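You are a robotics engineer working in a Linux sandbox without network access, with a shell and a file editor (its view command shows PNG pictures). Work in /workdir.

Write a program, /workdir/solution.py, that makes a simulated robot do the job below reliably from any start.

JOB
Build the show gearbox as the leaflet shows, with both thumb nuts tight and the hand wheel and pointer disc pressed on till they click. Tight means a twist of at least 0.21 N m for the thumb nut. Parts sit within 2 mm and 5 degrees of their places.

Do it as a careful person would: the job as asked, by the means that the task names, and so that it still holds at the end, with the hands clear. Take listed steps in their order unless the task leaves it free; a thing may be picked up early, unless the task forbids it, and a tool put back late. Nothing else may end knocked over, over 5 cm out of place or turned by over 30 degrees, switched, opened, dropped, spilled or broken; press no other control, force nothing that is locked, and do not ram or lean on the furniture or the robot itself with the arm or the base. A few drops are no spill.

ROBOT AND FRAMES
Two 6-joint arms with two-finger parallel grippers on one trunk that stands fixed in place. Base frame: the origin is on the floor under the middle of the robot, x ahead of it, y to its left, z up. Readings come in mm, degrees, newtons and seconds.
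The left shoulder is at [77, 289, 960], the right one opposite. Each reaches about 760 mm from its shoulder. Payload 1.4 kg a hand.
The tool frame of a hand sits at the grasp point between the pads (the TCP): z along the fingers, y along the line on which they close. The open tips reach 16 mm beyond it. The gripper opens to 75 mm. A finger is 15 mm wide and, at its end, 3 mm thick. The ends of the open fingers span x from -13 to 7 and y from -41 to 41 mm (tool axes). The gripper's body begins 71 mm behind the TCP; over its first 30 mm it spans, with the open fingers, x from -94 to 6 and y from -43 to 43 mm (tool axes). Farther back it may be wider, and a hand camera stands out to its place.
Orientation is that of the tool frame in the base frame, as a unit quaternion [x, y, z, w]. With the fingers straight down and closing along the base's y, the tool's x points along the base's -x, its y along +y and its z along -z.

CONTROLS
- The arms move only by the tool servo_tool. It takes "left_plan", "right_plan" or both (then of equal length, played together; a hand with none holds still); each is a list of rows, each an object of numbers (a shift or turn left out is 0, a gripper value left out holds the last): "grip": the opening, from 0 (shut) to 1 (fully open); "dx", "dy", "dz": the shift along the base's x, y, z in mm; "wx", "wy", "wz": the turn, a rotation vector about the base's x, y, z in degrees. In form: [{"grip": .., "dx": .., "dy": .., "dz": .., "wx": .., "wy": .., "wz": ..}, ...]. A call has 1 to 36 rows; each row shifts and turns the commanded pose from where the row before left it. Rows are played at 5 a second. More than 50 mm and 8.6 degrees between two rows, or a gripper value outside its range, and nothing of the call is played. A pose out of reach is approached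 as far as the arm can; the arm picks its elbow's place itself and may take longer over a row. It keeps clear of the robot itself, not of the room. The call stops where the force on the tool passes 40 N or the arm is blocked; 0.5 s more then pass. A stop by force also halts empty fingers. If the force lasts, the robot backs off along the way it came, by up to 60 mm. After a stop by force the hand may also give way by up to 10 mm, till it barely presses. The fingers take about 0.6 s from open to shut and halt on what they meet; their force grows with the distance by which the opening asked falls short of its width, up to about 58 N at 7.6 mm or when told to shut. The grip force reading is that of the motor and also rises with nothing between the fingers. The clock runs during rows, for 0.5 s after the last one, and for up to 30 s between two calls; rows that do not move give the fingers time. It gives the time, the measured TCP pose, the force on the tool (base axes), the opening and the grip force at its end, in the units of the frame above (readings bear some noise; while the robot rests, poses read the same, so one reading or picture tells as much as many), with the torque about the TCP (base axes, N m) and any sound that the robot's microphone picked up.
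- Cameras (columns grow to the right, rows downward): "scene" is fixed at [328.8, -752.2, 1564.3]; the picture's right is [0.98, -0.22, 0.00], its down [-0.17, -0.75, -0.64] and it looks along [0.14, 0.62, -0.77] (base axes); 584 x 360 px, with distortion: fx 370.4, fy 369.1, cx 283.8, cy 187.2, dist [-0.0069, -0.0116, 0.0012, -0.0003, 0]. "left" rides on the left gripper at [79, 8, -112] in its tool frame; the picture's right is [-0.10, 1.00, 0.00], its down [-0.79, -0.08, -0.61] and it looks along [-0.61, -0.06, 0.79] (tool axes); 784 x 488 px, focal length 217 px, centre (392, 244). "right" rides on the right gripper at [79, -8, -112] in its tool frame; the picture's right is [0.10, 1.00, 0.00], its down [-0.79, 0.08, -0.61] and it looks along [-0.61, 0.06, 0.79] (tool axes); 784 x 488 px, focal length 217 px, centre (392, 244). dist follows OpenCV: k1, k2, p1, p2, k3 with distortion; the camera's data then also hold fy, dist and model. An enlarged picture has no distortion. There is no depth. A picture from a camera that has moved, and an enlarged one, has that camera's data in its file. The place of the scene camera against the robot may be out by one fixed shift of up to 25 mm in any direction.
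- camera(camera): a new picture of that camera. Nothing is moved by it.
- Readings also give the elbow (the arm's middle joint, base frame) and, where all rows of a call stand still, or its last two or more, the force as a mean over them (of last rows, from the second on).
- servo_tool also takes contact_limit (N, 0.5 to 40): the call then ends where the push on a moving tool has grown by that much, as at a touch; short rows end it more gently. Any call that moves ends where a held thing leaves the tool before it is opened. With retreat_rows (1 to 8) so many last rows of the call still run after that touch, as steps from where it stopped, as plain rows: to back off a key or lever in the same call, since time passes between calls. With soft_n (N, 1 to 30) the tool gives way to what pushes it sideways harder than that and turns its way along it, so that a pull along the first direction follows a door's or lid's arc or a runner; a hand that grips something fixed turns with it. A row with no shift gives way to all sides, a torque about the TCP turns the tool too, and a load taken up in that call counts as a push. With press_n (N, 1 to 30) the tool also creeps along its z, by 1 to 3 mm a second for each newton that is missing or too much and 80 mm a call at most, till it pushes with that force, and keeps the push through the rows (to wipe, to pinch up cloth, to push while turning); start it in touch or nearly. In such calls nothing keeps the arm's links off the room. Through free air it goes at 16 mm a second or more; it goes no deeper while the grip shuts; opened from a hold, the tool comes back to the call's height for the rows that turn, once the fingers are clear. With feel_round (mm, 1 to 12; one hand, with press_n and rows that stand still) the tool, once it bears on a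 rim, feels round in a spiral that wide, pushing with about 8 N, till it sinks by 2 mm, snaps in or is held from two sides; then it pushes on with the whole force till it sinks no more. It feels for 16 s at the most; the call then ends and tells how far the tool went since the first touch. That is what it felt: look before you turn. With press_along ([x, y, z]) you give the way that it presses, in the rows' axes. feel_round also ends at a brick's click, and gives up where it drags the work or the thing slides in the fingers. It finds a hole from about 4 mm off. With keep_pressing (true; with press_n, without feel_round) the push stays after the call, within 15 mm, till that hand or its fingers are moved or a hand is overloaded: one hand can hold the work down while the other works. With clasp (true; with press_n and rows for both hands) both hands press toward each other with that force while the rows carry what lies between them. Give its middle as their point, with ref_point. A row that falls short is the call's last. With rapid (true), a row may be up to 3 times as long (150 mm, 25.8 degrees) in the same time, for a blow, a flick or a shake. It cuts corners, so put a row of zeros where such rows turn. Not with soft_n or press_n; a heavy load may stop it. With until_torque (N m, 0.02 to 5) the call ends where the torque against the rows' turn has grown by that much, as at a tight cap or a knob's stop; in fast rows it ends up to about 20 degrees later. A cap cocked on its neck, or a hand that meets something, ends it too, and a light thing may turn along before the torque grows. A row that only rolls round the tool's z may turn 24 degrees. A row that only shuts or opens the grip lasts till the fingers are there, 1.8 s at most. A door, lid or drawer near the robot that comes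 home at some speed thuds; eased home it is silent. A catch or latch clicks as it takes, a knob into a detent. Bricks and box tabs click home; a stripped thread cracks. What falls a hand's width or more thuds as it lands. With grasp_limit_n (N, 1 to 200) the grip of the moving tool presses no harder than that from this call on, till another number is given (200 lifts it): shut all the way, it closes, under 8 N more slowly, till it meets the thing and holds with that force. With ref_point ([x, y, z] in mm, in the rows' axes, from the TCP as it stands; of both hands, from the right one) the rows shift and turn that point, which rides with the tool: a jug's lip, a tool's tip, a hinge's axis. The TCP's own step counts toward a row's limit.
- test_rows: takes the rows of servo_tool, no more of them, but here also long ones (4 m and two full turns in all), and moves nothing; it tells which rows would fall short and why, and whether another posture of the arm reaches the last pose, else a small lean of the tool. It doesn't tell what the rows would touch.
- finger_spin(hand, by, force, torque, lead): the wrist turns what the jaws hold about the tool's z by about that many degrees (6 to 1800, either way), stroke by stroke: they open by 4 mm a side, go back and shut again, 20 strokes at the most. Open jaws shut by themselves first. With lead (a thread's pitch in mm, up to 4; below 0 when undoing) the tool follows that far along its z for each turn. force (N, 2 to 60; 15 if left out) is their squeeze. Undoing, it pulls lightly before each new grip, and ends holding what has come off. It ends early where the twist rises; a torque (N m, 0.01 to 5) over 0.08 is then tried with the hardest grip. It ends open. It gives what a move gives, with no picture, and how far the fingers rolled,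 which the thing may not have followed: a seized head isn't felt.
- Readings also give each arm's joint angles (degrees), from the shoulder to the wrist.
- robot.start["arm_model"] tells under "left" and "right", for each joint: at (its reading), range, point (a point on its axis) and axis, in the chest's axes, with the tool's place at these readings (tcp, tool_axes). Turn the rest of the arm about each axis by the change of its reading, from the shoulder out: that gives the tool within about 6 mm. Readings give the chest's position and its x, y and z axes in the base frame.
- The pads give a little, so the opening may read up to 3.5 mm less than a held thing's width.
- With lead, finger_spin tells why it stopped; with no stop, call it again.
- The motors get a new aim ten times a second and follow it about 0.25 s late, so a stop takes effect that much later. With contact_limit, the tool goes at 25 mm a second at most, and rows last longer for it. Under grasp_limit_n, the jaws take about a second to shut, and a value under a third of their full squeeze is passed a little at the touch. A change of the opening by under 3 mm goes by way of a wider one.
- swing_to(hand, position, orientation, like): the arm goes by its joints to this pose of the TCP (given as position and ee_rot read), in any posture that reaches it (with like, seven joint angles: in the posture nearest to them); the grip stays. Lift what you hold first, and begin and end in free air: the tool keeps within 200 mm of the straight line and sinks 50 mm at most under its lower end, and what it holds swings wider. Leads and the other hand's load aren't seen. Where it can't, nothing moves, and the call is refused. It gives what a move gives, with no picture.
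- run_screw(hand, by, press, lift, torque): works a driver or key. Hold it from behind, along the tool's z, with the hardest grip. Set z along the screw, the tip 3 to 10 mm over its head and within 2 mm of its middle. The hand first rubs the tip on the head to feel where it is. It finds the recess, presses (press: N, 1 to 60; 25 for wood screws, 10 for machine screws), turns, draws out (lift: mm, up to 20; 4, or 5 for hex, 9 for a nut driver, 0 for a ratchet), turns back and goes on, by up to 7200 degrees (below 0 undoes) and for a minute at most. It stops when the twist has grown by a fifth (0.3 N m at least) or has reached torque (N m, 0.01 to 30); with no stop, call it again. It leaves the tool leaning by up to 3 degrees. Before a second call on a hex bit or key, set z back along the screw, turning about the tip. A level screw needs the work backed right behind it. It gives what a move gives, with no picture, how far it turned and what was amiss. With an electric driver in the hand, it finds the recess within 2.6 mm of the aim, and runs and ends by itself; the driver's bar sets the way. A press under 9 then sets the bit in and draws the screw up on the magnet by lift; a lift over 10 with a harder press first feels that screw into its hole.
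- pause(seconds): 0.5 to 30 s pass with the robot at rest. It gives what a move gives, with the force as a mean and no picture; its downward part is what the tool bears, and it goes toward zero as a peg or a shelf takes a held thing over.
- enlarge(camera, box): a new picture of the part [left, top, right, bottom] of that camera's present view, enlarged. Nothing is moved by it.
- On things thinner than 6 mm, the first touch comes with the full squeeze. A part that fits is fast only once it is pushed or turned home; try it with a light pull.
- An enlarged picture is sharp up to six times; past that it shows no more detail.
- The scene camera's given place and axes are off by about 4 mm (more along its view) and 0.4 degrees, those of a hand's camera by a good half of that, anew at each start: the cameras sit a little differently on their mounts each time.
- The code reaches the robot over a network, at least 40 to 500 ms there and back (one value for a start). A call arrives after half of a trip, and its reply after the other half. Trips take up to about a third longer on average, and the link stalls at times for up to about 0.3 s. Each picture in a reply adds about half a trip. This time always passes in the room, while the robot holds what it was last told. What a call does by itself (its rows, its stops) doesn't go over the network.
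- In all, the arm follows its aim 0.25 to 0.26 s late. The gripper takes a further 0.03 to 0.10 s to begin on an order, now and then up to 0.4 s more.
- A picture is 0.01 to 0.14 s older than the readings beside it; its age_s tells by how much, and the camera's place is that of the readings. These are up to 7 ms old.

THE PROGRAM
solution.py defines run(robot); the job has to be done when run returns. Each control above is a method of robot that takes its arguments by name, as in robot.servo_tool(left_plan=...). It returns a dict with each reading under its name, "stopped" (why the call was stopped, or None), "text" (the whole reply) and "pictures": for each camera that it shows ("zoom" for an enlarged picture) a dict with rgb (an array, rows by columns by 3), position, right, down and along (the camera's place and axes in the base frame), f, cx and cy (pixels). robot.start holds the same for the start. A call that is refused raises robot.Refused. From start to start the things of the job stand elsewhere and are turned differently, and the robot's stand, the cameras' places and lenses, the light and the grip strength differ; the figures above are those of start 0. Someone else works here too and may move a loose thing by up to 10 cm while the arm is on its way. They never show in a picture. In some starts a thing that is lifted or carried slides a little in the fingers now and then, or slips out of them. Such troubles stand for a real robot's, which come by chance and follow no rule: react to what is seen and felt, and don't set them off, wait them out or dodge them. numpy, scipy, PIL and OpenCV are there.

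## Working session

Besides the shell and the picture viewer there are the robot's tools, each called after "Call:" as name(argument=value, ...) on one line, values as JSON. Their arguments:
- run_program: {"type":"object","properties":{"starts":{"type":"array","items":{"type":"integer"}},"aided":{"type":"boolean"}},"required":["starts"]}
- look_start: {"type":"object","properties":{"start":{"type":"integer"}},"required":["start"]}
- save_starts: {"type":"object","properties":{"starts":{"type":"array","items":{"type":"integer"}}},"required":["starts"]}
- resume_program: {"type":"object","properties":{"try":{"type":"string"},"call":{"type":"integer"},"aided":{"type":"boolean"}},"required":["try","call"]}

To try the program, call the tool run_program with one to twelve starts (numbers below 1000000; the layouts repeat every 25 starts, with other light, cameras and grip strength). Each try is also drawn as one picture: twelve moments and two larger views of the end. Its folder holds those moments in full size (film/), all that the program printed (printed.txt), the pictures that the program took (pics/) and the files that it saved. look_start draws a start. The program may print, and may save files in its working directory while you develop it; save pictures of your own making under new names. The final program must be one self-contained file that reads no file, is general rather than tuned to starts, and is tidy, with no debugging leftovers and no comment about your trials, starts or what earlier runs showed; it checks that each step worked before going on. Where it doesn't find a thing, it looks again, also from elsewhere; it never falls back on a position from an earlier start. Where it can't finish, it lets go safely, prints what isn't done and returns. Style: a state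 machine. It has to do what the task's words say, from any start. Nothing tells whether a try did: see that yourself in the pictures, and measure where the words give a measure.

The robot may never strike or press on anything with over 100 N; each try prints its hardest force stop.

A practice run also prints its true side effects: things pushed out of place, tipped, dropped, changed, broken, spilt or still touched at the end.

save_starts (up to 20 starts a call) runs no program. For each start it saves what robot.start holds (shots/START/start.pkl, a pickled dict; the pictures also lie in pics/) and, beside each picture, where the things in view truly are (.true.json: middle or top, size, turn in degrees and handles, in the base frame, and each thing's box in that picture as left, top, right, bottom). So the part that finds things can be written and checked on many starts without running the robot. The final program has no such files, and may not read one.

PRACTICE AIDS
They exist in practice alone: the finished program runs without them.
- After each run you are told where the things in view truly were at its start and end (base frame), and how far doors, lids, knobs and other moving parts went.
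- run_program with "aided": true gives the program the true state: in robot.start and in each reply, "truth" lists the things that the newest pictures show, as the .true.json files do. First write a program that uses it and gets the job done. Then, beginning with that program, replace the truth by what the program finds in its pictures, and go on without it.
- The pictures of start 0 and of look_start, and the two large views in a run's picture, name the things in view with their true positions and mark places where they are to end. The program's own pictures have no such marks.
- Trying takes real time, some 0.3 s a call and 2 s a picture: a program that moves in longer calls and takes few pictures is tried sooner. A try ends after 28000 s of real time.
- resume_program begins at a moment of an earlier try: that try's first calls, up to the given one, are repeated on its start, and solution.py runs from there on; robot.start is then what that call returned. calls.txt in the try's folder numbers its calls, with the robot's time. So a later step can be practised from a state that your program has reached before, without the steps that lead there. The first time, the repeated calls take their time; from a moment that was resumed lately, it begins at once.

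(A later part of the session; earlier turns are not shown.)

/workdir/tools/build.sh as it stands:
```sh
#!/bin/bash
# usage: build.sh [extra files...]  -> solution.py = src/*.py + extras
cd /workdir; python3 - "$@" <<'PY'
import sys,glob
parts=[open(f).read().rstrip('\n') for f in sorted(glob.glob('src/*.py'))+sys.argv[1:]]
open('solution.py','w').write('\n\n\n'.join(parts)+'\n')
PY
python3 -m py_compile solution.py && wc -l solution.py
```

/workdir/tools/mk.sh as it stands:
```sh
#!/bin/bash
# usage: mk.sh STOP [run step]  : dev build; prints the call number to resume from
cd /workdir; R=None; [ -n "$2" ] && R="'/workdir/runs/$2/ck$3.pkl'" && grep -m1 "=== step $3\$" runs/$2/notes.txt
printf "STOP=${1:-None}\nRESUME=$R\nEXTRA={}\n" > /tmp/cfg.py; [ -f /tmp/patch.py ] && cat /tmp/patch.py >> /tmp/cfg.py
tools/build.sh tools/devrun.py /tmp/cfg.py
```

```bash
cd /workdir && cat src/70_machine.py src/90_run.py
```

```text
# ---------------------------------------------------------------- the state machine

# Poses of the left hand from which the bench is surveyed: x, y, z, heading and tilt. The right hand mirrors them.
SURVEY = ((300, 470, 930, 20, 0), (430, 450, 895, 5, 18), (330, 400, 900, -45, 8), (480, 320, 915, -10, 15),
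          (310, 290, 885, 5, 30), (260, 210, 930, -55, 0), (390, 170, 880, 20, 20), (560, 160, 920, -15, 35),
          (290, 80, 930, 0, 0), (390, 30, 870, -50, 32), (350, -30, 905, -15, 15), (530, -40, 890, -30, 42))
SURVEY_CHANGES = ((0, 0, 0, 0, 0), (0, 30, 10, -15, 3), (-10, -20, 0, 15, 3))
FINGERTIPS = block((-15, 12), (-47, 47), (-25, 24))
LANDMARKS = [BASE, BRIDGE, SHORT, SHORT, LONG, BUSH, BUSH, POINTER]
SEEN = 0.45        # the share of a part's edges that pictures have to bear out
TIGHT = 0.35       # N m beyond the wrist's own friction
MOST_SETBACKS = 8  # in one step


class Builder:
    """Each state is a method that does its work, checks it and returns the next state."""

    def __init__(self, robot):
        self.arms = [Arm(robot, side) for side in ("left", "right")]
        self.arm, self.steps, self.things = self.arms[0], list(STEPS), []
        self.part = self.plan = self.hold = None
        self.clutter = np.zeros(2 * np.array(Mosaic.SIZE), np.uint8)
        self.surveys = self.setbacks = 0
        self.calibrated = self.fastened = False

    @property
    def step(self):
        return self.steps[0]

    @property
    def idle_arm(self):
        return self.arms[1 - self.arms.index(self.arm)]

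    @property
    def others(self):
        return [thing for thing in self.things if thing is not self.part]

    @property
    def base(self):
        return self.known(BASE)

    def known(self, kind):
        return next((thing for thing in self.things if thing.kind is kind), None)

    def loose(self, kind):
        return [thing for thing in self.things if thing.kind is kind and not thing.placed]

    def terrain(self):
        return Terrain(self.things if self.hold is None else self.others, self.clutter)

    def setback(self, trouble, state):
        print(f"{self.step.kind.name}: {trouble}")
        note("SETBACK", self.step.kind.name, trouble)  # dev
        self.setbacks += 1
        return state if self.setbacks <= MOST_SETBACKS else self.put_aside

    # Going places.

    def go_above(self, arm, tool, opening=None):
        """Takes a hand, with what it holds, over everything to a safe height above a pose."""
        terrain, points = self.terrain(), hand_skin(arm.opening)
        if opening is not None:
            points = np.r_[points, hand_skin(opening), hand_skin((opening + arm.opening) / 2)]
        if self.hold is not None and arm is self.arm:
            points = np.r_[points, apply(self.hold, self.part.kind.skin)]
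        return arm.move(*terrain.route(arm, terrain.above(tool, points), points), stride=33, settle=2, opening=opening)

    def park(self, arm):
        """Takes an arm aside, to where its camera sees the base past its fingers."""
        place = np.array([270, 440 * arm.outward, 950])
        yaw = heading(self.base.middle - place) + 55 * arm.outward if self.base else 0
        goal = pose(place, hand_rotation(yaw, 5))
        for _ in range(3):
            if norm(difference(goal, arm.tool)) > 25:
                self.go_above(arm, goal, 8)

    def withdraw(self):
        """Lifts the hand straight out from between things."""
        arm, points = self.arm, hand_skin(self.arm.opening)
        if self.hold is not None:
            points = np.r_[points, apply(self.hold, self.part.kind.skin)]
        arm.move(arm.within_reach(self.terrain().above(arm.tool, points)), stride=8, settle=2)

    def let_go(self):
        self.arm.relax()
        self.arm.grip(self.part.kind.width + 6)
        self.hold = None
        self.withdraw()

    # Finding the parts.

    def survey(self):
        """Photographs the bench with both hands and takes stock; the first time, it calibrates the arms too."""
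        views, change = [], SURVEY_CHANGES[self.surveys % len(SURVEY_CHANGES)]
        self.surveys += 1
        self.park(self.arm)
        self.park(self.idle_arm)
        for arm in self.arms:
            own, fingertips = [], []
            for k, (x, y, z, yaw, tilt) in enumerate(np.add(SURVEY, change)):
                self.go_above(arm, pose([x, y * arm.outward, z], hand_rotation(yaw * arm.outward, tilt)), FULL_OPENING)
                own.append(arm.look())
                if k % 3 == 2 and not self.calibrated:
                    fingertips.append(arm.look(apply(arm.tool, FINGERTIPS)))
            self.park(arm)
            if fingertips:
                calibrate_mount(arm, own, fingertips)
            arm.bench_colour = bench_colour(own)
            views += own
        if not self.calibrated:
            self.calibrated = self.calibrate(views)
            if not self.calibrated:
                return self.setback("the base and the kit aren't made out", self.survey)
        self.take_stock(views)
        note("found", *(f"{t.kind.name} {t.middle.round()} {t.merit:.2f};" for t in self.things if not t.placed))  # dev
        keep_views(views, self)  # dev
        return self.choose

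    def calibrate(self, views):
        if not calibrate_by_spots(self.arms, views):
            return False
        calibrate_by_things(self.arms, views, find(Mosaic(views, 12), LANDMARKS, [], 9), (4, 3, 2, 1.2))
        self.things = find(Mosaic(views, 17), [BASE, BRIDGE, FULL_HOLDER], [])
        self.things += find(Mosaic(views, 9), [kind for kind in self.missing() if not kind.raised], self.things)
        if not self.base or len(self.things) < 10:
            return False
        calibrate_by_things(self.arms, views, self.things, (2, 1.2, 0.7, 0.7))
        note("errors", *(f"{a.errors} {a.mount_shift}" for a in self.arms))  # dev
        self.clutter = clutter_heights(Mosaic(views, 0), self.things)
        self.base.placed = True
        if holder := self.known(FULL_HOLDER):
            holder.kind = HOLDER
        if bridge := self.known(BRIDGE):
            self.things.append(Thing(REST, standing(bridge.frame)))
        return True

    def missing(self):
        """The kinds of the parts that are still to be put on and whose whereabouts aren't known."""
        needed = [step.kind for step in self.steps if step.action != "tighten"]
        return [kind for kind in dict.fromkeys(needed) for _ in range(needed.count(kind) - len(self.loose(kind)))]

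    def shift_assembly(self, frame):
        motion = frame @ inverse(self.base.frame)
        for thing in self.things:
            if thing.placed:
                thing.frame = motion @ thing.frame

    def take_stock(self, views):
        """Forgets the things that have gone from their places and seeks all that are missing."""
        base, mosaic = self.base, Mosaic(views, 9)
        note("stock", *(f"{t.kind.name} {support_for(t, views, self.things):.2f};" for t in self.things if not t.placed or t is base))  # dev
        self.things = [thing for thing in self.things
                       if thing.placed or thing.kind is REST or support_for(thing, views, self.things) > SEEN]
        if support_for(base, views, self.things) < SEEN:
            for found in find(mosaic, [BASE], [thing for thing in self.things if not thing.placed]):
                self.shift_assembly(max(spun(BASE, found.frame, 180), key=lambda frame: frame[:3, 0] @ base.frame[:3, 0]))
        if not self.known(HOLDER):
            self.things += find(mosaic, [HOLDER], self.things)
        for holder, x in itertools.product(self.loose(HOLDER), SHAFTS):
            shaft = Thing(SHAFT, standing(holder.frame @ pose([x, 0, 0]), SHAFT.raised))
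            if (SHAFT in self.missing() and not any(overlap(shaft, other) for other in self.loose(SHAFT))
                    and support_for(shaft, views, self.things) > SEEN):
                self.things.append(shaft)
        self.things += find_strays(mosaic, self.missing(), self.things)

    # Picking a part up.

    def seat(self, spin=0.0):
        """The pose in which the step's part belongs, at the spin nearest to this one that fits what is built."""
        kind, frame = self.step.kind, self.base.frame
        if kind is BRIDGE:
            spin -= wrap(spin, 180)
        if kind in DRIVEN_BY:
            spin -= wrap(spin + self.spin_of(self.known(DRIVEN_BY[kind]).frame) * 11 / 21, 360 / 21)
        return frame @ pose([self.step.x, 0, self.step.seat], turn(spin * UP))

    def spin_of(self, frame):
        return heading(self.base.frame[:3, :3].T @ frame[:3, 0])

    def parts_by_ease(self):
        """The loose parts that suit this step, first the one that leaves the least stretching for all of them."""
        kind = self.step.kind
        places = [apply(self.base.frame, [step.x, 0, 0]) for step in self.steps
                  if (step.kind, step.action) == (kind, self.step.action)]

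        def stretching(parts):
            return sum(min(norm(part.middle - arm.foot) ** 6 + norm(place - arm.foot) ** 6 for arm in self.arms)
                       for part, place in zip(parts, places))

        return dict.fromkeys(parts[0] for parts in sorted(itertools.permutations(self.loose(kind)), key=stretching))

    def choose(self):
        """Picks the part for the next step, and the arm and grasp for it."""
        checkpoint(self)  # dev
        if not self.steps or self.setbacks > MOST_SETBACKS:
            return self.finish
        step, self.plan = self.step, Plan()
        if step.action == "tighten":
            return self.tighten
        if not self.loose(step.kind):
            return self.setback("not found", self.survey)
        seats = spun(step.kind, self.seat(), 180 if step.kind is BRIDGE else 15)
        for part in self.parts_by_ease():
            terrain = Terrain([thing for thing in self.things if thing is not part], self.clutter)
            plan = Planner(self.arms, step.kind, terrain).toward(part.frame, seats, step.entry - step.seat + 25)
            if plan < self.plan:
                self.plan, self.part, self.arm = plan, part, plan.arm
            if self.plan.cost < 10:
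                break
        if not self.plan.arm:
            return self.setback("no grasp reaches it", self.survey)
        self.part.frame = self.plan.source
        note("plan", step.kind.name, self.part.middle, self.arm.side, *(np.array(hand_angles(f @ inverse(self.plan.hold))) for f in (self.plan.source, self.plan.target)), self.plan.cost, "" if self.plan.to_seat else ("RELAY", self.plan.target[:3, 3], lean_of(self.plan.target)))  # dev
        return self.approach

    def approach(self):
        """Goes over the part and checks that it is still there."""
        part, arm, shape = self.part, self.arm, self.part.kind.shape
        self.park(self.idle_arm)
        if not self.go_above(arm, part.frame @ inverse(self.plan.hold), min(part.kind.width + 30, FULL_OPENING)):
            return self.setback("the way to it is barred", self.survey)
        view, hiding = arm.look(part.box(10)), in_the_way(self.others)
        fit = search(shape, [part.frame], [view], box_grid(0.5, 4, 0), hiding)
        fit = refine(shape, fit.frame, [view], spread(1.0, 0.4, 1.0 if part.kind is SHAFT else 0.2, 3), hiding,
                     part.frame, shape.middle)
        note("hover", difference(fit.frame, part.frame), fit.support)  # dev
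        sketch("hover", [view], [(shape, fit.frame)], hiding)  # dev
        if fit.support < SEEN:
            self.things.remove(part)
            return self.setback("not where it was", self.survey)
        part.frame = fit.frame
        return self.grasp

    def holding(self):
        return -4.5 < self.arm.opening - self.part.kind.width < 2

    def grasp(self):
        part, arm = self.part, self.arm
        arm.grip(part.kind.width + 12)
        if arm.home_in(part.frame @ inverse(self.plan.hold), PAD, 1.2):
            hold = inverse(arm.tool) @ part.frame
            arm.grip(0)
            note("grasp", arm.opening, arm.reply[arm.side + "_grasp_force"], arm.force, difference(inverse(arm.tool) @ part.frame, hold))  # dev
            if self.holding():
                self.hold = shifted(hold, [0, -apply(hold, part.kind.tips * UP)[1], 0])
                return self.carry
        arm.grip(part.kind.width + 12)
        self.withdraw()
        self.things.remove(part)
        return self.setback("not gripped", self.survey)

    def carry(self):
        arm, plan = self.arm, self.plan
        if plan.to_seat:
            plan.target = self.seat(self.spin_of(plan.target))
        arrived = arm.rise(26, stride=7) and self.go_above(arm, self.tool_for(self.depth()))
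        note("carried", arm.opening, arm.force, self.offset())  # dev
        if not self.holding():
            return self.lost
        return self.align if arrived else self.setback("the way with it is barred", self.put_aside)

    def lost(self):
        self.let_go()
        self.things.remove(self.part)
        return self.setback("it has left the fingers", self.survey)

    # Putting it in.

    def depth(self):
        return self.step.entry - self.step.seat if self.plan.to_seat else 0.0

    def tool_for(self, height):
        """The tool pose that holds the part at this height above its target."""
        return shifted(self.plan.target, height * UP) @ inverse(self.hold)

    def offset(self):
        return (self.arm.tool @ self.hold - self.plan.target)[:3, 3]

    def register(self, views, hand):
        """Where these views of one camera show the base."""
        base, pivot = self.base, [self.step.x, 0, self.step.entry]
        hiding = in_the_way([thing for thing in self.things if thing is not base], hand)
        fit = search(BASE.shape, [base.frame], views, box_grid(1, 4, 0), hiding, 0.7)
        fit = refine(BASE.shape, fit.frame, views, spread(1.0, 0.4, 0.08, 0.3), hiding, standing(base.frame), pivot,
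                     (2, 1.2, 0.7, 0.4))
        note("register", views[0].arm.side, apply(fit.frame, pivot) - apply(base.frame, pivot), difference(fit.frame, base.frame)[3:], fit.support)  # dev
        return fit.frame if fit.support > 0.35 else base.frame

    def inspect(self):
        """Pictures of the part from both hands, set true against the base, and what may hide the part in them."""
        arm, box = self.arm, self.part.box(12)
        whole, close = arm.look(), arm.look(box)
        across = self.idle_arm.look(np.r_[self.base.box(5), box])
        hand = hand_bodies(close.tool, arm.opening)
        self.shift_assembly(self.register([whole, close], hand))
        across.frame = self.base.frame @ inverse(self.register([across], hand)) @ across.frame
        return [close, across], in_the_way(self.others, hand)

    def align(self):
        """Measures how the part sits in the fingers, where it may have slid or swung."""
        part, shape = self.part, self.part.kind.shape
        part.frame = self.arm.tool @ self.hold
        views, hiding = self.inspect()
        tool, pivot = views[0].tool, apply(inverse(self.hold), PAD)
        expected = tool @ self.hold
        near = search(shape, [expected], views, box_grid(0.6, 1.8, 1.8), hiding).frame
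        fit = refine(shape, near, views, spread(0.8, 1.0, 0.7, 2), hiding, expected, pivot)
        swung = [tool @ turn_about(PAD, [0, angle, 0]) @ self.hold for angle in range(-24, 25, 3)]
        far = search(shape, swung, views, grid((tool[:3, 0], 12), (tool[:3, 2], 12)), hiding, 0.6).frame
        slid = refine(shape, far, views, spread(2, 2, 3, 3), hiding, pivot=pivot, reaches=(2, 1.2, 0.7, 0.4))
        note("in hand", difference(fit.frame, expected), fit.support, "slid", difference(slid.frame, expected), slid.support)  # dev
        if slid.support > fit.support + 0.04:
            fit = slid
        sketch("hand", views, [(shape, fit.frame), (BASE.shape, self.base.frame)], hiding)  # dev
        if fit.support < 0.8 * SEEN:
            return self.setback("not made out in the fingers", self.put_aside)
        self.hold = inverse(tool) @ fit.frame
        if not self.plan.to_seat:
            return self.set_down
        self.plan.target = self.seat(self.spin_of(fit.frame))
        return self.enter

    def enter(self):
        """Feeds the part's foot into its hole or onto its pin, bearing only lightly on a rim."""
        arm, depth = self.arm, self.depth()
        inside = depth - (0.6 if self.step.action == "press on" else 2.5)
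        arm.home_in(self.tool_for(depth + 3), self.hold[:3, 3], 1.0)
        arm.strain = STILL
        for _ in range(7):
            if not self.holding() or self.offset()[2] < depth - 2.5:
                break
            arm.steer(self.tool_for(depth), min(5, 9 + arm.strain[2]))
            note("enter", self.offset() - depth * UP, arm.force, arm.strain[:3])  # dev
        if self.holding() and self.offset()[2] > inside and self.setbacks > 1:
            arm.press(8, 3, feel_round=4)
        if not self.holding():
            return self.lost
        if self.offset()[2] > inside:
            return self.back_off("it doesn't go in")
        return self.press_on if self.step.action == "press on" else self.slide_home

    def back_off(self, trouble):
        self.arm.relax()
        self.withdraw()
        return self.setback(trouble, self.align)

    def lower(self):
        """Lowers the held part till it bears on something; True if that is where it belongs."""
        arm = self.arm
        while (gap := self.offset()[2]) > -8 and arm.strain[2] > -8:
            if not arm.rise(-np.clip(gap - 1, 5, 14), stride=4):
                break
            note("down", self.offset(), arm.force, arm.strain[:3])  # dev
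        note("lowered", gap)  # dev
        return gap < 2

    def slide_home(self):
        """Slides the part down to its seat; where it catches on teeth or a rim, it is wiggled."""
        arm, kind = self.arm, self.part.kind
        wiggle = min(6.0, 120 / kind.shape.radius)
        arm.strain = STILL
        for angle in (wiggle, -wiggle, 0, 1.6 * wiggle, -1.6 * wiggle, 0):
            if self.lower() or not self.holding():
                break
            arm.steer(turn_about(self.plan.target[:3, 3], angle * UP) @ self.tool_for(0), 2)
        self.part.frame = self.seat(self.spin_of(arm.tool @ self.hold))
        self.let_go()
        return self.verify

    def press_on(self):
        """Presses the part onto its sleeve, harder and harder, till it clicks."""
        arm = self.arm
        for force in (10, 16, 22, 30):
            arm.press(force, 20)
            note("press", force, self.offset(), arm.force, lean_of(arm.tool @ self.hold))  # dev
            self.fastened |= "click" in arm.reply["text"]
            if self.fastened:
                break
        self.part.frame = self.plan.target
        self.let_go()
        return self.verify

    def tighten(self):
        """Runs a nut down its stud, stroke by stroke, till it stands against a firm twist."""
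        self.part = nut = min((thing for thing in self.things if thing.kind is NUT and thing.placed),
                              key=lambda thing: norm(thing.middle - self.seat()[:3, 3]))
        self.arm, poses = Planner(self.arms, NUT, Terrain(self.others, self.clutter)).stroke(self.seat())
        arm, gap, drags = self.arm, max(nut.frame[2, 3] - self.seat()[2, 3], 0), []
        note("strokes", arm.side, len(poses), np.array(hand_angles(poses[0])), gap)  # dev
        self.park(self.idle_arm)
        if len(poses) < 4 or not self.go_above(arm, poses[0], NUT.width + 12):
            return self.setback("no hand can turn it", self.survey)
        lead = THREAD_PITCH * (arm.yaw_at(poses[0]) - arm.yaw_at(poses[-1])) / 360
        for k in range(int((gap + 1.5) / lead)):
            stroke = [shifted(tool, max(gap - k * lead, 1) * UP) for tool in poses]
            if k:
                arm.relax()
                arm.grip(NUT.width + 12)
                arm.move(*(tool for tool in stroke[::-1] if arm.yaw_at(tool) > arm.yaw_at(arm.tool)), swing=8.5)
            arm.home_in(stroke[0], PAD, 2.0)
            arm.grip(0)
            arm.strain = STILL
            if not self.holding():
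                break
            if arm.move(*(shifted(tool, -2 * UP) for tool in stroke[1:]), swing=8.5, until_torque=0.2):
                drags.append(arm.twist)
                note("stroke", k, arm.twist, arm.force, arm.strain)  # dev
            elif self.resists(TIGHT + (np.clip(np.median(drags), 0, 0.25) if drags else 0.1)):
                self.fastened = True
                break
        nut.frame = self.seat()
        self.let_go()
        return self.verify

    def resists(self, twist):
        """Turns the held nut on slowly; True once it has stood twice against this twist."""
        arm, firm = self.arm, 0
        for _ in range(10):
            arm.move(turn_about(self.part.middle, (-0.5 if arm.twist > twist else -3) * UP) @ arm.tool, settle=2)
            note("twist", arm.twist, twist, arm.strain[5], arm.yaw_at(arm.tool))  # dev
            firm = firm + 1 if arm.twist > twist else 0
            if firm == 2:
                return True
        return False

    def verify(self):
        """Looks whether the part sits at its place now that it is let go."""
        part, shape = self.part, self.part.kind.shape
        part.placed = True
        views, hiding = self.inspect()
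        heights = np.arange(-2, self.step.entry - self.step.seat, 0.5)[:, None] * UP
        fit = search(shape, [part.frame], views, heights, hiding)
        fit = refine(shape, fit.frame, views, spread(0.3, 2, 0.5, 4), hiding)
        gap = fit.frame[2, 3] - part.frame[2, 3]
        note("verify", difference(fit.frame, part.frame), fit.support)  # dev
        sketch("verify", views, [(shape, fit.frame)], hiding)  # dev
        part.frame = fit.frame
        if fit.support > SEEN and gap < 1.6 and (self.fastened or self.step.action == "fit"):
            self.steps, self.setbacks, self.fastened = self.steps[1:], 0, False
            return self.choose
        if self.step.action == "press on" and self.fastened:  # dev
            self.steps, self.setbacks, self.fastened = self.steps[1:], 0, False  # dev
            return self.choose  # dev
        part.placed = self.step.action == "tighten"
        if fit.support > SEEN or part.placed:
            return self.setback("not home yet", self.choose)
        self.things.remove(part)
        return self.setback("not at its place", self.survey)

    # Putting things aside, and the end.

    def set_down(self):
        arm = self.arm
        arm.home_in(self.tool_for(5), PAD, 3.0)
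        self.lower()
        if not self.holding():
            return self.lost
        self.part.frame = shifted(self.plan.target, self.offset() * [1, 1, 0])
        self.let_go()
        return self.choose

    def put_aside(self):
        """Sets whatever the hand holds down on a free spot of the bench, or else where it came from."""
        if self.hold is None:
            return self.choose
        planner = Planner(self.arms, self.part.kind, self.terrain())
        plan = planner.delivery(self.arm, self.hold, sum(planner.stops(self.plan.source), []), 50)
        self.plan = replace(self.plan, target=plan.target if plan.arm else self.plan.source, to_seat=False)
        self.go_above(self.arm, self.tool_for(0))
        return self.set_down

    def finish(self):
        self.park(self.arm)
        self.park(self.idle_arm)
        left = ", ".join(f"{step.action} the {step.kind.name}" for step in self.steps)
        print(f"Not done: {left}." if left else "The gearbox is built.")
def run(robot):
    builder = Builder(robot)
    state = builder.survey
    while state:
        state = state()
```

```bash
cd /workdir && tools/mk.sh && wc -l solution.py && python -c "import ast;ast.parse(open('solution.py').read())" && cat src/10_geometry.py src/20_arm.py
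```

```text
1906 solution.py
1906 solution.py
"""Builds the show gearbox with two soft arms and their hand cameras.

The arms first survey the bench and calibrate themselves from the pictures. A state
machine then takes the leaflet's steps in order: look, grasp, carry, align, seat, check.
Lengths are in mm, angles in degrees unless noted, and poses are 4 x 4 matrices.
"""
import functools
import itertools
from dataclasses import dataclass, replace

import cv2
import numpy as np
from scipy import ndimage
from scipy.linalg import block_diag
from scipy.spatial import ConvexHull
from scipy.spatial.transform import Rotation

# ---------------------------------------------------------------- geometry

UP = np.array([0.0, 0.0, 1.0])
BENCH = 740.0


def pose(position=(0, 0, 0), rotation=np.eye(3)):
    out = np.eye(4)
    out[:3, :3] = rotation
    out[:3, 3] = position
    return out


def turn(vector):
    """Rotation matrix of a rotation vector in degrees."""
    return cv2.Rodrigues(np.radians(np.asarray(vector, float)))[0]


def turn_of(rotation):
    return Rotation.from_matrix(rotation[..., :3, :3]).as_rotvec(degrees=True)


def inverse(frame):
    return np.linalg.inv(frame)


def apply(frame, points):
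    return np.asarray(points, float) @ frame[:3, :3].T + frame[:3, 3]


def shifted(frame, shift):
    return pose(frame[:3, 3] + shift, frame[:3, :3])


def nudged(frame, step):
    """The frame shifted by step[:3] and turned about its own origin by step[3:]."""
    return pose(frame[:3, 3] + step[:3], turn(step[3:]) @ frame[:3, :3])


def difference(goal, frame):
    """The step that nudges frame to goal."""
    return np.r_[goal[:3, 3] - frame[:3, 3], turn_of(goal[:3, :3] @ frame[:3, :3].T)]


def turn_about(point, vector):
    rotation = turn(vector)
    return pose(point - rotation @ point, rotation)


def norm(vectors):
    return np.linalg.norm(vectors, axis=-1)


def unit(vectors):
    return vectors / np.maximum(norm(vectors), 1e-9)[..., None]


def skew(vectors):
    return np.cross(np.eye(3), vectors[..., None, :])


def wrap(angle, period=360.0):
    return (angle + period / 2) % period - period / 2


def heading(vector):
    return np.degrees(np.arctan2(vector[1], vector[0]))


def lean_of(frame):
    return np.degrees(np.arccos(np.clip(frame[2, 2], -1, 1)))


def turn_between(start, end):
    """The shortest rotation vector that takes one direction to another."""
    axis = np.cross(start, end)
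    return unit(axis) * np.degrees(np.arctan2(norm(axis), start @ end))


def hand_rotation(yaw, tilt):
    """Fingers down, closing level, then tilted to point outward along the heading yaw."""
    return turn([0, 0, yaw]) @ turn([0, -tilt, 0]) @ np.diag([-1.0, 1.0, -1.0])


def hand_angles(tool):
    """The yaw and tilt of a hand whose fingers close about level."""
    return heading(tool[:3, 1]) - 90, np.degrees(np.arctan2(-tool[2, 0], -tool[2, 2]))


class View:
    """A picture with its pinhole model; frame is the camera's pose in the room."""

    def __init__(self, picture):
        self.rgb = np.ascontiguousarray(picture["rgb"], np.uint8)
        axes = np.c_[picture["right"], picture["down"], picture["along"]]
        self.read = pose(picture["position"], Rotation.from_matrix(axes).as_matrix())
        self.frame = self.read
        self.focal = float(picture["f"])
        self.centre = np.array([picture["cx"], picture["cy"]]) - 0.5
        self.size = np.array(self.rgb.shape[1::-1])
        self.arm = self.joints = self.play = self.opening = self.read_mount = None
        self.cache = {}

    @property
    def eye(self):
        return self.frame[:3, 3]

    @property
    def tool(self):
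        return self.frame @ inverse(self.arm.mount())

    def project(self, points):
        """Pixels and depths of room points."""
        local = (np.asarray(points, float) - self.eye) @ self.frame[:3, :3]
        depth = local[..., 2]
        return self.centre + self.focal * local[..., :2] / np.maximum(depth, 1)[..., None], depth

    def shows(self, pixels, depth, margin=1.0):
        return (depth > 15) & ((pixels >= margin) & (pixels <= self.size - 1 - margin)).all(-1)

    def rays(self, pixels):
        flat = (np.asarray(pixels, float) - self.centre) / self.focal
        return np.concatenate([flat, np.ones(flat.shape[:-1] + (1,))], -1) @ self.frame[:3, :3].T


def sample(image, pixels):
    """Bilinear values of an image at an array of pixel positions of any shape."""
    count, width = pixels.size // 2, 1024
    grid = np.zeros((-(-max(count, 1) // width) * width, 2), np.float32)
    grid[:count] = np.clip(pixels.reshape(-1, 2), -10, 10000)
    values = cv2.remap(image, grid.reshape(-1, width, 2), None, cv2.INTER_LINEAR,
                       borderMode=cv2.BORDER_REPLICATE)
    return values.reshape((-1,) + image.shape[2:])[:count].reshape(pixels.shape[:-1] + image.shape[2:])
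# ---------------------------------------------------------------- the arms

FULL_OPENING = 75.0
STILL = np.zeros(6)
PAD, WRIST = np.array([-1.0, 0.0, 7.0]), np.array([-44.0, 0.0, -200.0])
LINK_MASSES = np.array([0.0, 1.3, 1.0, 0.45, 0.4, 0.7])
JOINT_PLAY = np.array([0.10, 0.02, 0.02, 0.0, 0.07, 0.03])
JOINT_LAG = np.array([0.10, 0.32, 0.20, 0.18, 0.14, 0.14])  # by which friction keeps a joint behind its command
# What calibration finds for an arm: joint offsets, sag of joints 2 to 5 in degrees per N m,
# shift and turn of the arm's foot, and turn of the camera on its mount.
ERROR_MEAN = np.r_[np.zeros(6), 0.045, 0.015, 0.34, 0.48, np.zeros(9)]
ERROR_SPREAD = np.r_[1.5, 1.0, 1.0, 3.0, 3.0, 3.0, 0.02, 0.02, 0.12, 0.12,
                     10.0, 10.0, 10.0, 0.7, 0.7, 0.01, 0.2, 0.2, 0.2]


class Arm:
    """One arm: its kinematics, its calibrated errors and its moves in true room coordinates."""

    def __init__(self, robot, side):
        self.robot, self.side = robot, side
        self.outward = 1.0 if side == "left" else -1.0
        start = robot.start
        model = start["arm_model"][side]
        chest = pose(start["chest position"], np.array(start["chest axes"]).T)
        self.used = [k for k, axis in enumerate(model["axis"]) if any(axis)]
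        self.axes = unit(np.array(model["axis"])[self.used] @ chest[:3, :3].T)
        self.points = apply(chest, np.array(model["point"])[self.used])
        self.zero = np.array(model["at"])[self.used]
        self.limits = np.array(model["range"])[self.used]
        tool_axes = Rotation.from_matrix(np.array(model["tool_axes"]).T).as_matrix()
        self.zero_tool = chest @ pose(model["tcp"], tool_axes)
        self.foot = self.points[0]
        self.lens = View(start["pictures"][side])
        self.read_mount = inverse(self.zero_tool) @ self.lens.read
        self.mount_shift = np.zeros(3)
        self.errors = ERROR_MEAN.copy()
        self.joints = self.zero
        self.play, self.lag, self.lead, self.strain = np.zeros((4, 6))
        self.update(start)

    # Kinematics.

    def chain(self, joints):
        """Tool pose, joint axes and points on them for these joint angles."""
        frame, axes, points = np.eye(4), np.empty((6, 3)), np.empty((6, 3))
        for k in range(6):
            axes[k], points[k] = frame[:3, :3] @ self.axes[k], apply(frame, self.points[k])
            frame = frame @ turn_about(self.points[k], self.axes[k] * (joints[k] - self.zero[k]))
        return frame @ self.zero_tool, axes, points

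    def jacobian(self, joints, point=None):
        """Step of a point that rides on the tool, per degree of each joint."""
        tool, axes, points = self.chain(joints)
        point = tool[:3, 3] if point is None else point
        return np.c_[np.radians(np.cross(axes, point - points)), axes].T

    def solve(self, tool):
        """Joint angles for a tool pose, elbow up, or None if the links are too short."""
        joints = np.array([heading(apply(tool, WRIST) - self.foot) * self.axes[0, 2], 35, 80, 50, 90, 0])
        for _ in range(25):
            miss = difference(tool, self.chain(joints)[0])
            if np.abs(miss).max() < 0.01:
                return joints
            step = np.linalg.lstsq(self.jacobian(joints), miss, rcond=1e-4)[0]
            joints = joints + step * min(1.0, 35 / np.abs(step).max())
            joints[2] = max(joints[2], 16.0)
        return None

    def may_reach(self, tool):
        return norm((apply(tool, WRIST) - self.foot)[:2]) < 590

    def yaw_at(self, tool):
        """The hand's heading, counted so that the wrist can turn straight from one value to another."""
        ahead = heading(tool[:3, 3] - self.foot)
        return ahead + wrap(hand_angles(tool)[0] - ahead)

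    def slack(self, tool):
        """Degrees that the tightest joint has to spare at this true tool pose; below 0: out of reach."""
        joints = self.solve(inverse(self.foot_error(self.errors)) @ tool)
        if joints is None:
            return -90.0
        joints = joints - self.errors[:6]
        return min(np.min(joints - self.limits[:, 0]), np.min(self.limits[:, 1] - joints), (joints[2] - 20) / 2)

    def within_reach(self, tool):
        """The pose, shifted level toward the middle of the arm's range as far as it has to be."""
        offset = (tool[:3, 3] - self.foot) * [1, 1, 0]
        poses = (shifted(tool, share * (360 * unit(offset) - offset)) for share in np.linspace(0, 1, 21))
        return next((each for each in poses if self.slack(each) > 0.5), tool)

    # Readings against truth.

    def foot_error(self, errors):
        return shifted(turn_about(self.foot, errors[13:16]), errors[10:13])

    def correction(self, joints, play, errors):
        """The motion that takes a pose as it is read to where it truly is."""
        tool, axes, points = self.chain(joints)
        middles = np.r_[(points[:4] + points[1:5]) / 2, [points[5], apply(tool, [-35, 0, -90])]]
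        weights = LINK_MASSES[:, None] * -9.81e-3 * UP
        loads = [np.cross(middles[k:] - points[k], weights[k:]).sum(0) @ axes[k] for k in range(1, 5)]
        bent = joints + play + errors[:6] + np.r_[0, errors[6:10] * loads, 0]
        return self.foot_error(errors) @ self.chain(bent)[0] @ inverse(tool)

    def mount(self, errors=None):
        errors = self.errors if errors is None else errors
        return turn_about(PAD, errors[16:19]) @ shifted(self.read_mount, self.mount_shift)

    def camera_frame(self, view, errors):
        tool = view.read @ inverse(self.read_mount)
        return self.correction(view.joints, view.play, errors) @ tool @ self.mount(errors)

    def as_read(self, tool):
        """The readings of pose and joints at which the tool truly has this pose."""
        read = inverse(self.correction(self.joints, 0, self.errors)) @ tool
        if norm(difference(read, self.read)) < 15:
            joints = self.joints + np.linalg.solve(self.jacobian(self.joints), difference(read, self.read))
            return inverse(self.correction(joints, self.play, self.errors)) @ tool, joints
        joints = self.solve(inverse(self.foot_error(self.errors)) @ tool)
        joints = self.joints if joints is None else joints - self.errors[:6]
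        return inverse(self.correction(joints, 0, self.errors)) @ tool, joints

    @property
    def tool(self):
        return self.correction(self.joints, self.play, self.errors) @ self.read

    def update(self, reply):
        def reading(name):
            return np.array(reply[f"{self.side}_{name}"], float)

        joints = reading("joint angles")[self.used]
        self.play = np.clip(self.play - (joints - self.joints), -JOINT_PLAY, JOINT_PLAY)
        self.joints = joints
        self.read = pose(reading("position"), Rotation.from_quat(reading("ee_rot")).as_matrix())
        self.force = reading("mean force" if f"{self.side}_mean force" in reply else "contact_force")
        self.twist, self.opening = float(reading("torque")[2]), float(reading("opening"))
        self.reply = reply
        return reply

    # Moves and pictures.

    def play_rows(self, steps, opening=None, **options):
        """Plays steps of the commanded pose; False if they were cut short."""
        rows = [dict(zip(("dx", "dy", "dz", "wx", "wy", "wz"), map(float, step))) for step in steps]
        if opening is not None:
            rows[0]["grip"] = float(np.clip(opening / FULL_OPENING, 0, 1))
        aim = functools.reduce(nudged, steps, nudged(self.read, self.strain))
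        for first in range(0, len(rows), 36):
            reply = self.update(self.robot.servo_tool(**{f"{self.side}_plan": rows[first:first + 36]}, **options))
            if reply["stopped"] or "out of reach" in reply["text"]:
                self.lag, self.lead, self.strain = np.zeros((3, 6))
                return False
        self.strain = difference(aim, self.read)
        return True

    def move(self, *tools, stride=40.0, swing=8.0, settle=0, **options):
        """Goes through true tool poses in straight lines, leading each joint by its lag."""
        steps, at, self.strain = [], self.read, self.strain + self.lead
        for tool in tools:
            goal, joints = self.as_read(tool)
            slope, step = self.jacobian(joints), difference(goal, at)
            self.lag = np.clip(self.lag + 2 * np.linalg.solve(slope, step), -JOINT_LAG, JOINT_LAG)
            step, self.lead, at = step + slope @ self.lag - self.lead, slope @ self.lag, goal
            count = int(max(norm(step[:3]) / stride, norm(step[3:]) / swing)) + 1
            steps += [step / count] * count
        self.strain = self.strain - self.lead
        return self.play_rows(steps + [STILL] * settle, **options)

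    def rise(self, height, **options):
        return self.move(self.within_reach(shifted(self.tool, height * UP)), **options)

    def steer(self, goal, drop):
        """Goes down by a step and takes off most of the miss from the line above a tool pose."""
        step = 0.7 * difference(goal, self.tool)
        step[2] = -drop
        return self.move(nudged(self.tool, step), stride=5, swing=4)

    def home_in(self, goal, point, tolerance):
        """Comes down onto a tool pose in shrinking steps, till a point of the tool is at its place."""
        self.strain = STILL
        for _ in range(9):
            miss = apply(self.tool, point) - apply(goal, point)
            note("   home", miss, difference(goal, self.tool)[3:], self.force)  # dev
            if norm(miss[:2]) < tolerance and abs(miss[2]) < 1.5 or self.strain[2] < -8:
                break
            if not self.steer(goal, miss[2] if miss[2] < 7 else 0.8 * miss[2] - 3):
                break
        return norm(apply(goal, point) - apply(self.tool, point)) < 3

    def relax(self):
        """Takes back what the command has gained on the tool, and any push that is left."""
        for _ in range(5):
            count = int(norm(self.strain) / 8) + 1
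            self.play_rows([-self.strain / count] * count)
            if self.force[2] < 3.5:
                break
            self.strain = np.r_[-1.5 * self.force[2] * UP, 0, 0, 0]
        self.strain = STILL

    def press(self, force, rows, **options):
        """Pushes straight down for some rows; the robot takes the push off afterwards."""
        self.play_rows([STILL] * rows, press_n=force, press_along=[0, 0, -1], **options)
        self.strain = STILL

    def grip(self, opening):
        self.play_rows([STILL], opening)

    def look(self, points=None, zoom=6.0):
        """A picture from the hand camera: the whole view, or enlarged round some room points."""
        if points is None:
            picture = self.robot.camera(camera=self.side)["pictures"][self.side]
        else:
            self.lens.frame = self.tool @ self.mount()
            picture = self.robot.enlarge(camera=self.side, box=box_round(self.lens, points, zoom))["pictures"]["zoom"]
        view = View(picture)
        view.arm, view.joints, view.play, view.opening = self, self.joints, self.play, self.opening
        view.frame, view.read_mount = self.camera_frame(view, self.errors), inverse(self.read) @ view.read
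        return view


def box_round(view, points, zoom):
    """The box of a view, of the view's own shape, that holds these points."""
    pixels = np.clip(view.project(points)[0], 0, view.size)
    low, high = pixels.min(0), pixels.max(0)
    size = view.size * np.clip(((high - low) / view.size).max(), 1 / zoom, 1)
    corner = np.clip((low + high - size) / 2, 0, view.size - size)
    return [int(round(value)) for value in np.r_[corner, corner + size]]
```

```bash
cd /workdir && cat src/45_catalogue.py src/60_plan.py
```

```text
# ---------------------------------------------------------------- the hand and the kit

# Cross-sections of a finger: z and the range of x in the tool frame, and the range outward from its pad.
FINGER_SECTIONS = ((13.7, (-4.7, 6.3), (0, 2.5)), (-12, (-30.7, 6.8), (0.2, 7)), (-20, (-39, 6.8), (0.6, 10.3)),
                   (-49, (-72, 6.8), (2, 22)), (-69, (-95, 6.8), (2, 22)))


def finger(side, offset=0.0, pieces=4):
    sections = [block(xs, side * (offset + np.array(ys)), [z]) for z, xs, ys in FINGER_SECTIONS]
    return [np.concatenate(sections[k:k + 2]) for k in range(pieces)]


FINGERS = {side: Shape(finger(side), spacing=5) for side in (-1, 1)}
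PALM = Shape([block((-94, 7), (-45, 45), (-100, -69)), drum(38, -230, -100, x=-44)], spacing=12)


def hand_bodies(tool, opening):
    return [(PALM, tool)] + [(shape, tool @ pose([0, side * opening / 2, 0])) for side, shape in FINGERS.items()]


@dataclass(eq=False)
class Kind:
    """A kind of part, standing on the origin of its frame."""
    name: str
    colour: str
    shape: Shape
    width: float = 0.0   # across the grip
    tips: float = 0.0    # height down to which the fingertips reach
    spins: tuple = ()    # (step, count) of the turns that tell how it is turned; none if it is round
    leans: tuple = ()    # leans of its axis at which it rests when it has fallen over
    raised: float = 0.0  # height of the stand on which it is laid out

    def skin(self):
        return skin(self.shape.corners, 5)

    def resting(self, lean):
        """Its pose when it rests at this lean on the plane z = 0, with its middle over the origin."""
        rotation = turn([0, lean, 0])
        return pose(-np.r_[(rotation @ self.shape.middle)[:2], (self.shape.corners @ rotation[2]).min()], rotation)


def tube(radius, height):
    return Shape([drum(radius, 0, height, 0.5)], [(0, 4.3, height, 0.9)])


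def sleeved_gear(teeth, height):
    return Shape(gear(teeth, 0, 11.5) + [drum(8, 1, height, 1.0)], [(0, 4.15, height, 0)])


DECK, STUD, SHAFTS = 16.0, 108.0, (-60.0, -20.0, 20.0, 60.0)
SMALL_TOOTH, BIG_TOOTH = (360 / 66, 6), (360 / 126, 6)
DOUBLE_GEAR = Shape(gear(21, 0, 11.3) + gear(11, 11.3, 24), [(0, 4.15, 24, 0)])

BASE = Kind("base", "grey", Shape(
    [block((-125, 125), (-45, 45), (0, DECK))] + [np.r_[drum(4, 1, 71, x=x), ring(2.6, 73, x)] for x in (-STUD, STUD)],
    [(x, 4.1, DECK, 1.0) for x in SHAFTS], [ring(6.5, DECK, x, -36) for x in SHAFTS], 2), spins=((180, 2),))
HOLDER = Kind("shaft holder", "grey", Shape([block((-75, 75), (-20, 20), (0, 22))], spacing=2))
FULL_HOLDER = Kind("holder with the shafts", "grey", Shape(
    [HOLDER.shape.corners] + [drum(4, 5, 63, 0.9, x) for x in SHAFTS], spacing=2))
SHAFT = Kind("shaft", "grey", Shape([drum(4, 0, 58, 0.9)]), 8, 38, leans=(90,), raised=5)
SHORT = Kind("short spacer", "red", tube(8, 12.5), 16, 1.5, leans=(90,))
LONG = Kind("long spacer", "red", tube(8, 25), 16, 8, leans=(90,))
PINION = Kind("input pinion", "grey", sleeved_gear(11, 64), 16, 42, (SMALL_TOOTH,), (99,))
BLUE = Kind("blue double gear", "blue", DOUBLE_GEAR, 31, 13, (BIG_TOOTH, (360 / 21, 21)), (134, 180))
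YELLOW = Kind("yellow double gear", "yellow", DOUBLE_GEAR, 31, 13, (BIG_TOOTH, (360 / 21, 21)), (134, 180))
OUTPUT = Kind("output gear", "grey", sleeved_gear(21, 39), 16, 21, (BIG_TOOTH,), (127,))
PILLAR = Kind("pillar", "grey", tube(10, 38), 20, 20, leans=(90,))
BRIDGE = Kind("bridge plate", "grey", Shape(
    [block((-122, 122), (-18, 18), (0, 6))],
    [(side * x, radius, 6, 0.8) for side in (-1, 1) for x, radius in ((20, 4.5), (60, 11), (STUD, 4.5))],
    spacing=2), 36, -6, raised=12)
BUSH = Kind("bush", "brass", Shape([drum(14, 5.5, 13.5), drum(10.8, 0, 7, 0.8)], [(0, 8.3, 13.5, 0)]),
            28, 6.5, leans=(90, 180))
NUT = Kind("thumb nut", "grey", Shape([knurled(13.1, 4.5, 14.8), drum(9, 0, 4.5)], [(0, 4.3, 14.8, 0)],
                                      [ring(13.1, 14.8)]), 28, 3, leans=(90, 180))
WHEEL = Kind("hand wheel", "green", Shape([knurled(25.2, 10, 20), drum(12, 0, 10), drum(5, 17, 40, 1.0, 17)], [],
                                          [ring(25.2, 20)]), 52, 5, ((15, 24),))
POINTER = Kind("pointer disc", "orange", Shape([drum(21, 10, 19.5, 1.0), drum(12, 0, 10)]), 42, 5, leans=(49, 180))
REST = Kind("bridge rest", "grey", Shape([block((x - 5, x + 5), (-25, 25), (0, 12)) for x in (-85, 85)]
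                                         + [block((-80, 80), (-5, 5), (0, 3))], spacing=5))
REVERSIBLE = (SHAFT, SHORT, LONG, PILLAR)
DRIVEN_BY = {BLUE: PINION, YELLOW: BLUE, OUTPUT: YELLOW}


@dataclass(frozen=True)
class Step:
    """What is done with a part, and its place in the frame of the base."""
    action: str
    kind: Kind
    x: float
    seat: float   # height of its foot when it is home
    entry: float  # height of its foot when it first meets its hole or pin


S1, S2, S3, S4 = SHAFTS
SHAFT_FOOT, THREAD_TOP, STUD_TOP, THREAD_PITCH = 5.0, 67.3, 73.0, 1.25
SHAFT_TOP, BRIDGE_TOP, SLEEVE_TOP = SHAFT_FOOT + 58, DECK + 44, DECK + 64
STEPS = (
    *(Step("fit", SHAFT, x, SHAFT_FOOT, DECK) for x in SHAFTS),
    Step("fit", SHORT, S3, DECK, SHAFT_TOP), Step("fit", LONG, S4, DECK, SHAFT_TOP),
    Step("fit", PINION, S1, DECK, SHAFT_TOP), Step("fit", BLUE, S2, DECK, SHAFT_TOP),
    Step("fit", YELLOW, S3, DECK + 12.5, SHAFT_TOP),
    Step("fit", SHORT, S2, DECK + 24, SHAFT_TOP), Step("fit", OUTPUT, S4, DECK + 25, SHAFT_TOP),
    *(Step("fit", PILLAR, x, DECK, STUD_TOP) for x in (-STUD, STUD)),
    Step("fit", BRIDGE, 0.0, DECK + 38, STUD_TOP),
    *(Step("fit", BUSH, x, BRIDGE_TOP - 5.5, SLEEVE_TOP) for x in (S1, S4)),
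    *(Step(action, NUT, x, seat, STUD_TOP) for x in (-STUD, STUD)
      for action, seat in (("fit", THREAD_TOP), ("tighten", BRIDGE_TOP))),
    *(Step("press on", kind, x, SLEEVE_TOP - 10, SLEEVE_TOP) for kind, x in ((WHEEL, S1), (POINTER, S4))),
)
# ---------------------------------------------------------------- planning

FINGERTIP = block((-3, 6.3), (0, 3), (12, 15.8))
FINGER_SKIN = np.concatenate([skin(*each) for each in zip([FINGERTIP] + finger(1), (2, 2.5, 4, 5, 7))])
BODY_SKIN = np.concatenate([skin(block((-97, 10), (-48, 48), (-100, -66)), 8),
                            skin(block((60, 98), (-28, 28), (-131, -93)), 6),
                            skin(block((0, 60), (-12, 12), (-120, -104)), 6)])


def hand_skin(opening):
    one = FINGER_SKIN + [0, opening / 2, 0]
    return np.r_[one, one * [1, -1, 1], BODY_SKIN]


class Terrain:
    """The heights of all that stands on the bench, in 1 mm cells, and the same grown sideways by margins."""

    MARGINS, TRUNK = (0, 1.5, 3, 5, 8, 14), (150, 400)

    def __init__(self, things, clutter):
        heights = clutter.copy()
        solids = [apply(thing.frame, solid) for thing in things for solid in thing.kind.shape.solids]
        for corners in sorted(solids, key=lambda corners: corners[:, 2].max()):
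            outline = cv2.convexHull(np.int32((corners[:, :2] - Mosaic.CORNER)[:, ::-1] * 16))
            cv2.fillConvexPoly(heights, outline, int(np.clip(corners[:, 2].max() - BENCH, 0, 255)), shift=4)
        self.maps = [cv2.dilate(heights, np.uint8(np.hypot(*np.mgrid[-14:15, -14:15]) <= margin))
                     for margin in self.MARGINS]

    def headroom(self, points, level):
        """How far the lowest of these points is above the terrain, grown by that level's margin."""
        cells = np.clip(np.int32(points[:, :2] - Mosaic.CORNER + 0.5), 0, np.array(self.maps[0].shape) - 1)
        return np.min(points[:, 2] - BENCH - self.maps[level][cells[:, 0], cells[:, 1]])

    def clearance(self, points):
        """The greatest margin that these points keep; below 0 if they touch something."""
        if ((points[:, 0] < self.TRUNK[0]) & (np.abs(points[:, 1]) < self.TRUNK[1])).any():
            return -1
        return max((margin for level, margin in enumerate(self.MARGINS) if self.headroom(points, level) > 0), default=-1)

    def above(self, tool, points):
        """The tool pose raised until these points of the tool are well clear of everything."""
        return shifted(tool, max(10 - self.headroom(apply(tool, points), -2), 0) * UP)

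    def route(self, arm, goal, points):
        """Tool poses up to the goal that take these points of the tool over all in between."""
        start = arm.tool
        swing = arm.yaw_at(goal) - arm.yaw_at(start)
        step = difference(turn_about(goal[:3, 3], -swing * UP) @ goal, start)
        count = int(max(norm(step[:2]) / 10, (abs(swing) + norm(step[3:])) / 4)) + 1
        poses = [nudged(nudged(start, share * step), np.r_[0, 0, 0, share * swing * UP])
                 for share in np.linspace(0, 1, count + 1)]
        needed = np.array([tool[2, 3] + 14 - self.headroom(apply(tool, points), -1) for tool in poses])
        needed = ndimage.maximum_filter1d(needed, 9)
        needed = np.minimum(np.maximum.accumulate(needed), np.maximum.accumulate(needed[::-1])[::-1])
        lifted = [shifted(tool, max(height - tool[2, 3], 0) * UP) for tool, height in zip(poses, needed)]
        return [arm.within_reach(tool) for tool in lifted[:-1:3] + [lifted[-1], goal]]

    def free_spots(self, radius):
        """Well spread spots of the bench before the robot that have this much room, the roomiest first."""
        room, spots = ndimage.distance_transform_edt(self.maps[0] == 0), []

        def room_at(spot):
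            return room[tuple(np.int32(spot[:2] - Mosaic.CORNER))]

        for spot in sorted(grid(([10, 0, 0], 10), ([0, 10, 0], 36)) + [380, 0, BENCH], key=room_at, reverse=True):
            if room_at(spot) > radius and all(norm(spot - other) > 90 for other in spots):
                spots.append(spot)
        return spots


def clutter_heights(mosaic, things):
    """Heights for the large things at the back of the bench that are no part of the kit."""
    taken = (mosaic.bare < 0.5) & (mosaic.spots[..., 0] > 560) & (mosaic.weight > 0)
    for thing in things:
        taken &= thing.kind.shape.radius + 15 < norm((mosaic.spots - thing.middle)[..., :2])
    beyond_bench = np.maximum.accumulate(mosaic.bare > 0.9, axis=0)
    depth = ndimage.distance_transform_edt(ndimage.binary_opening(taken & beyond_bench, iterations=6)) * Mosaic.STEP
    return np.uint8(np.kron(np.minimum((depth > 0) * 60 + 3 * depth, 220), np.ones((2, 2))))


def grasp_pose(kind, frame, yaw, tilt):
    """The tool pose whose pads are on a part's axis, the fingertips as far along it as its kind asks."""
    rotation = hand_rotation(yaw, tilt)
    axis, tips = frame[:3, 2], (FINGERTIP - PAD) @ rotation.T
    pad = apply(frame, kind.tips * UP) - (tips @ axis).min() * axis
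    floor = BENCH if kind is BRIDGE else apply(frame, kind.shape.corners)[:, 2].min()
    pad[2] = max(pad[2], floor + 1 - tips[:, 2].min())
    return pose(pad - rotation @ PAD, rotation)


def grasps(kind, frame):
    """Pairs of a pose that the part may be said to have and hand headings that all hold it alike."""
    if kind is BRIDGE:
        return [(frame, heading(frame[:3, 0]) + np.array([0, 180]))]
    if lean_of(frame) < 10:
        return [(frame, np.arange(0, 360, 15))]
    frames = [frame] + [turn_about(apply(frame, kind.shape.middle), 180 * UP) @ frame] * (kind in REVERSIBLE)
    return [(each, [heading(side * frame[:3, 2])]) for each in frames for side in (-1, 1)]


def spun(kind, frame, step):
    return [turn_about(apply(frame, kind.shape.middle), angle * UP) @ frame for angle in range(0, 360, step)]


@dataclass
class Plan:
    """One move of a part: the arm, the part's pose in its tool frame, and the poses between which it goes."""
    cost: float = np.inf
    arm: Arm = None
    hold: np.ndarray = None
    source: np.ndarray = None
    target: np.ndarray = None
    to_seat: bool = True

    def __lt__(self, other):
        return self.cost < other.cost


class Planner:
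    """Finds the grasps for one part that keep best clear of other things and of the joints' limits."""

    TILTS = (12, 20, 4, 28, -5, 35, 42, -15, 48, -27, -35, -41)

    def __init__(self, arms, kind, terrain):
        self.arms, self.kind, self.terrain = arms, kind, terrain

    def cheapest(self, arm, tools, gap, rise, bound=np.inf):
        """The cost and the pose of the best of these for a hand open by a gap a side; None if all pass the bound."""
        def awkwardness(tool):
            yaw, tilt = hand_angles(tool)
            return (wrap(yaw - heading(tool[:3, 3] - arm.foot)) / 60) ** 2 + ((tilt - 12) / 20) ** 2

        best, points = None, hand_skin(self.kind.width + 2 * gap)
        for tool in sorted(filter(arm.may_reach, tools), key=awkwardness):
            cost = awkwardness(tool)
            clearance = self.terrain.clearance(apply(tool, points)) if cost < bound else -1
            cost += 30 / (1 + clearance) ** 1.5 if clearance >= 0 else np.inf
            slack = min(arm.slack(tool), arm.slack(shifted(tool, rise * UP))) if cost < bound else -1
            if slack > 1 and cost + 12 / slack < bound:
                bound, best = cost + 12 / slack, tool
        return bound, best

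    def delivery(self, arm, hold, targets, rise, bound=np.inf):
        cost, tool = self.cheapest(arm, [target @ inverse(hold) for target in targets], 3, rise, bound)
        return Plan() if tool is None else Plan(cost, arm, hold, target=tool @ hold)

    def move(self, source, targets, rise=50):
        """The best way to take the part in one go to any of the targets."""
        best = Plan()
        for tilt, arm, (frame, yaws) in itertools.product(self.TILTS, self.arms, grasps(self.kind, source)):
            cost, tool = self.cheapest(arm, [grasp_pose(self.kind, frame, yaw, tilt) for yaw in yaws], 6, 50, best.cost)
            if tool is not None:
                plan = self.delivery(arm, inverse(tool) @ frame, targets, rise, best.cost - cost)
                best = min(best, replace(plan, cost=cost + plan.cost, source=frame))
        return best

    def stops(self, frame):
        """Lists of poses at free spots of the bench: upright, or leaning as the part does now."""
        for spot in self.terrain.free_spots(self.kind.shape.ball[1] + 8):
            yield spun(self.kind, pose(spot), 15)
            if lean_of(frame) > 10:
                foot = np.r_[apply(frame, self.kind.shape.middle)[:2], apply(frame, self.kind.shape.corners)[:, 2].min()]
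                yield from ([each] for each in spun(self.kind, shifted(frame, spot - foot), 60))

    def toward(self, source, seats, rise):
        """The first move toward a seat: straight there, or to a stop on the bench if that is much easier."""
        best = self.move(source, seats, rise)
        for stops in self.stops(source) if best.cost > 12 + lean_of(source) / 6 else ():
            first = self.move(source, stops)
            if first.cost + 8 < best.cost:
                onward = self.move(first.target, seats, rise).cost
                if onward == np.inf and lean_of(first.target) > 10:
                    onward = 10 + self.move(first.target, spun(self.kind, standing(first.target), 15)).cost
                best = min(best, replace(first, cost=first.cost + onward + 5, to_seat=False))
        return best

    def stroke(self, frame):
        """The arm and its tool poses, clockwise, for the longest easy turn of an upright part."""
        runs = []
        for tilt, arm in itertools.product(self.TILTS[:4], self.arms):
            tools = [grasp_pose(self.kind, frame, heading(frame[:3, 3] - arm.foot) + yaw, tilt)
                     for yaw in range(64, -65, -8)]
            gains = [(10 - self.cheapest(arm, [tool], 6, 40, 10)[0], tool) for tool in tools]
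            for _, run in itertools.groupby(gains, key=lambda pair: pair[0] > 0):
                gain, poses = zip(*run)
                runs.append((sum(gain), arm, poses))
        gain, arm, poses = max(runs, key=lambda run: run[0])
        return arm, poses if gain > 0 else ()
```

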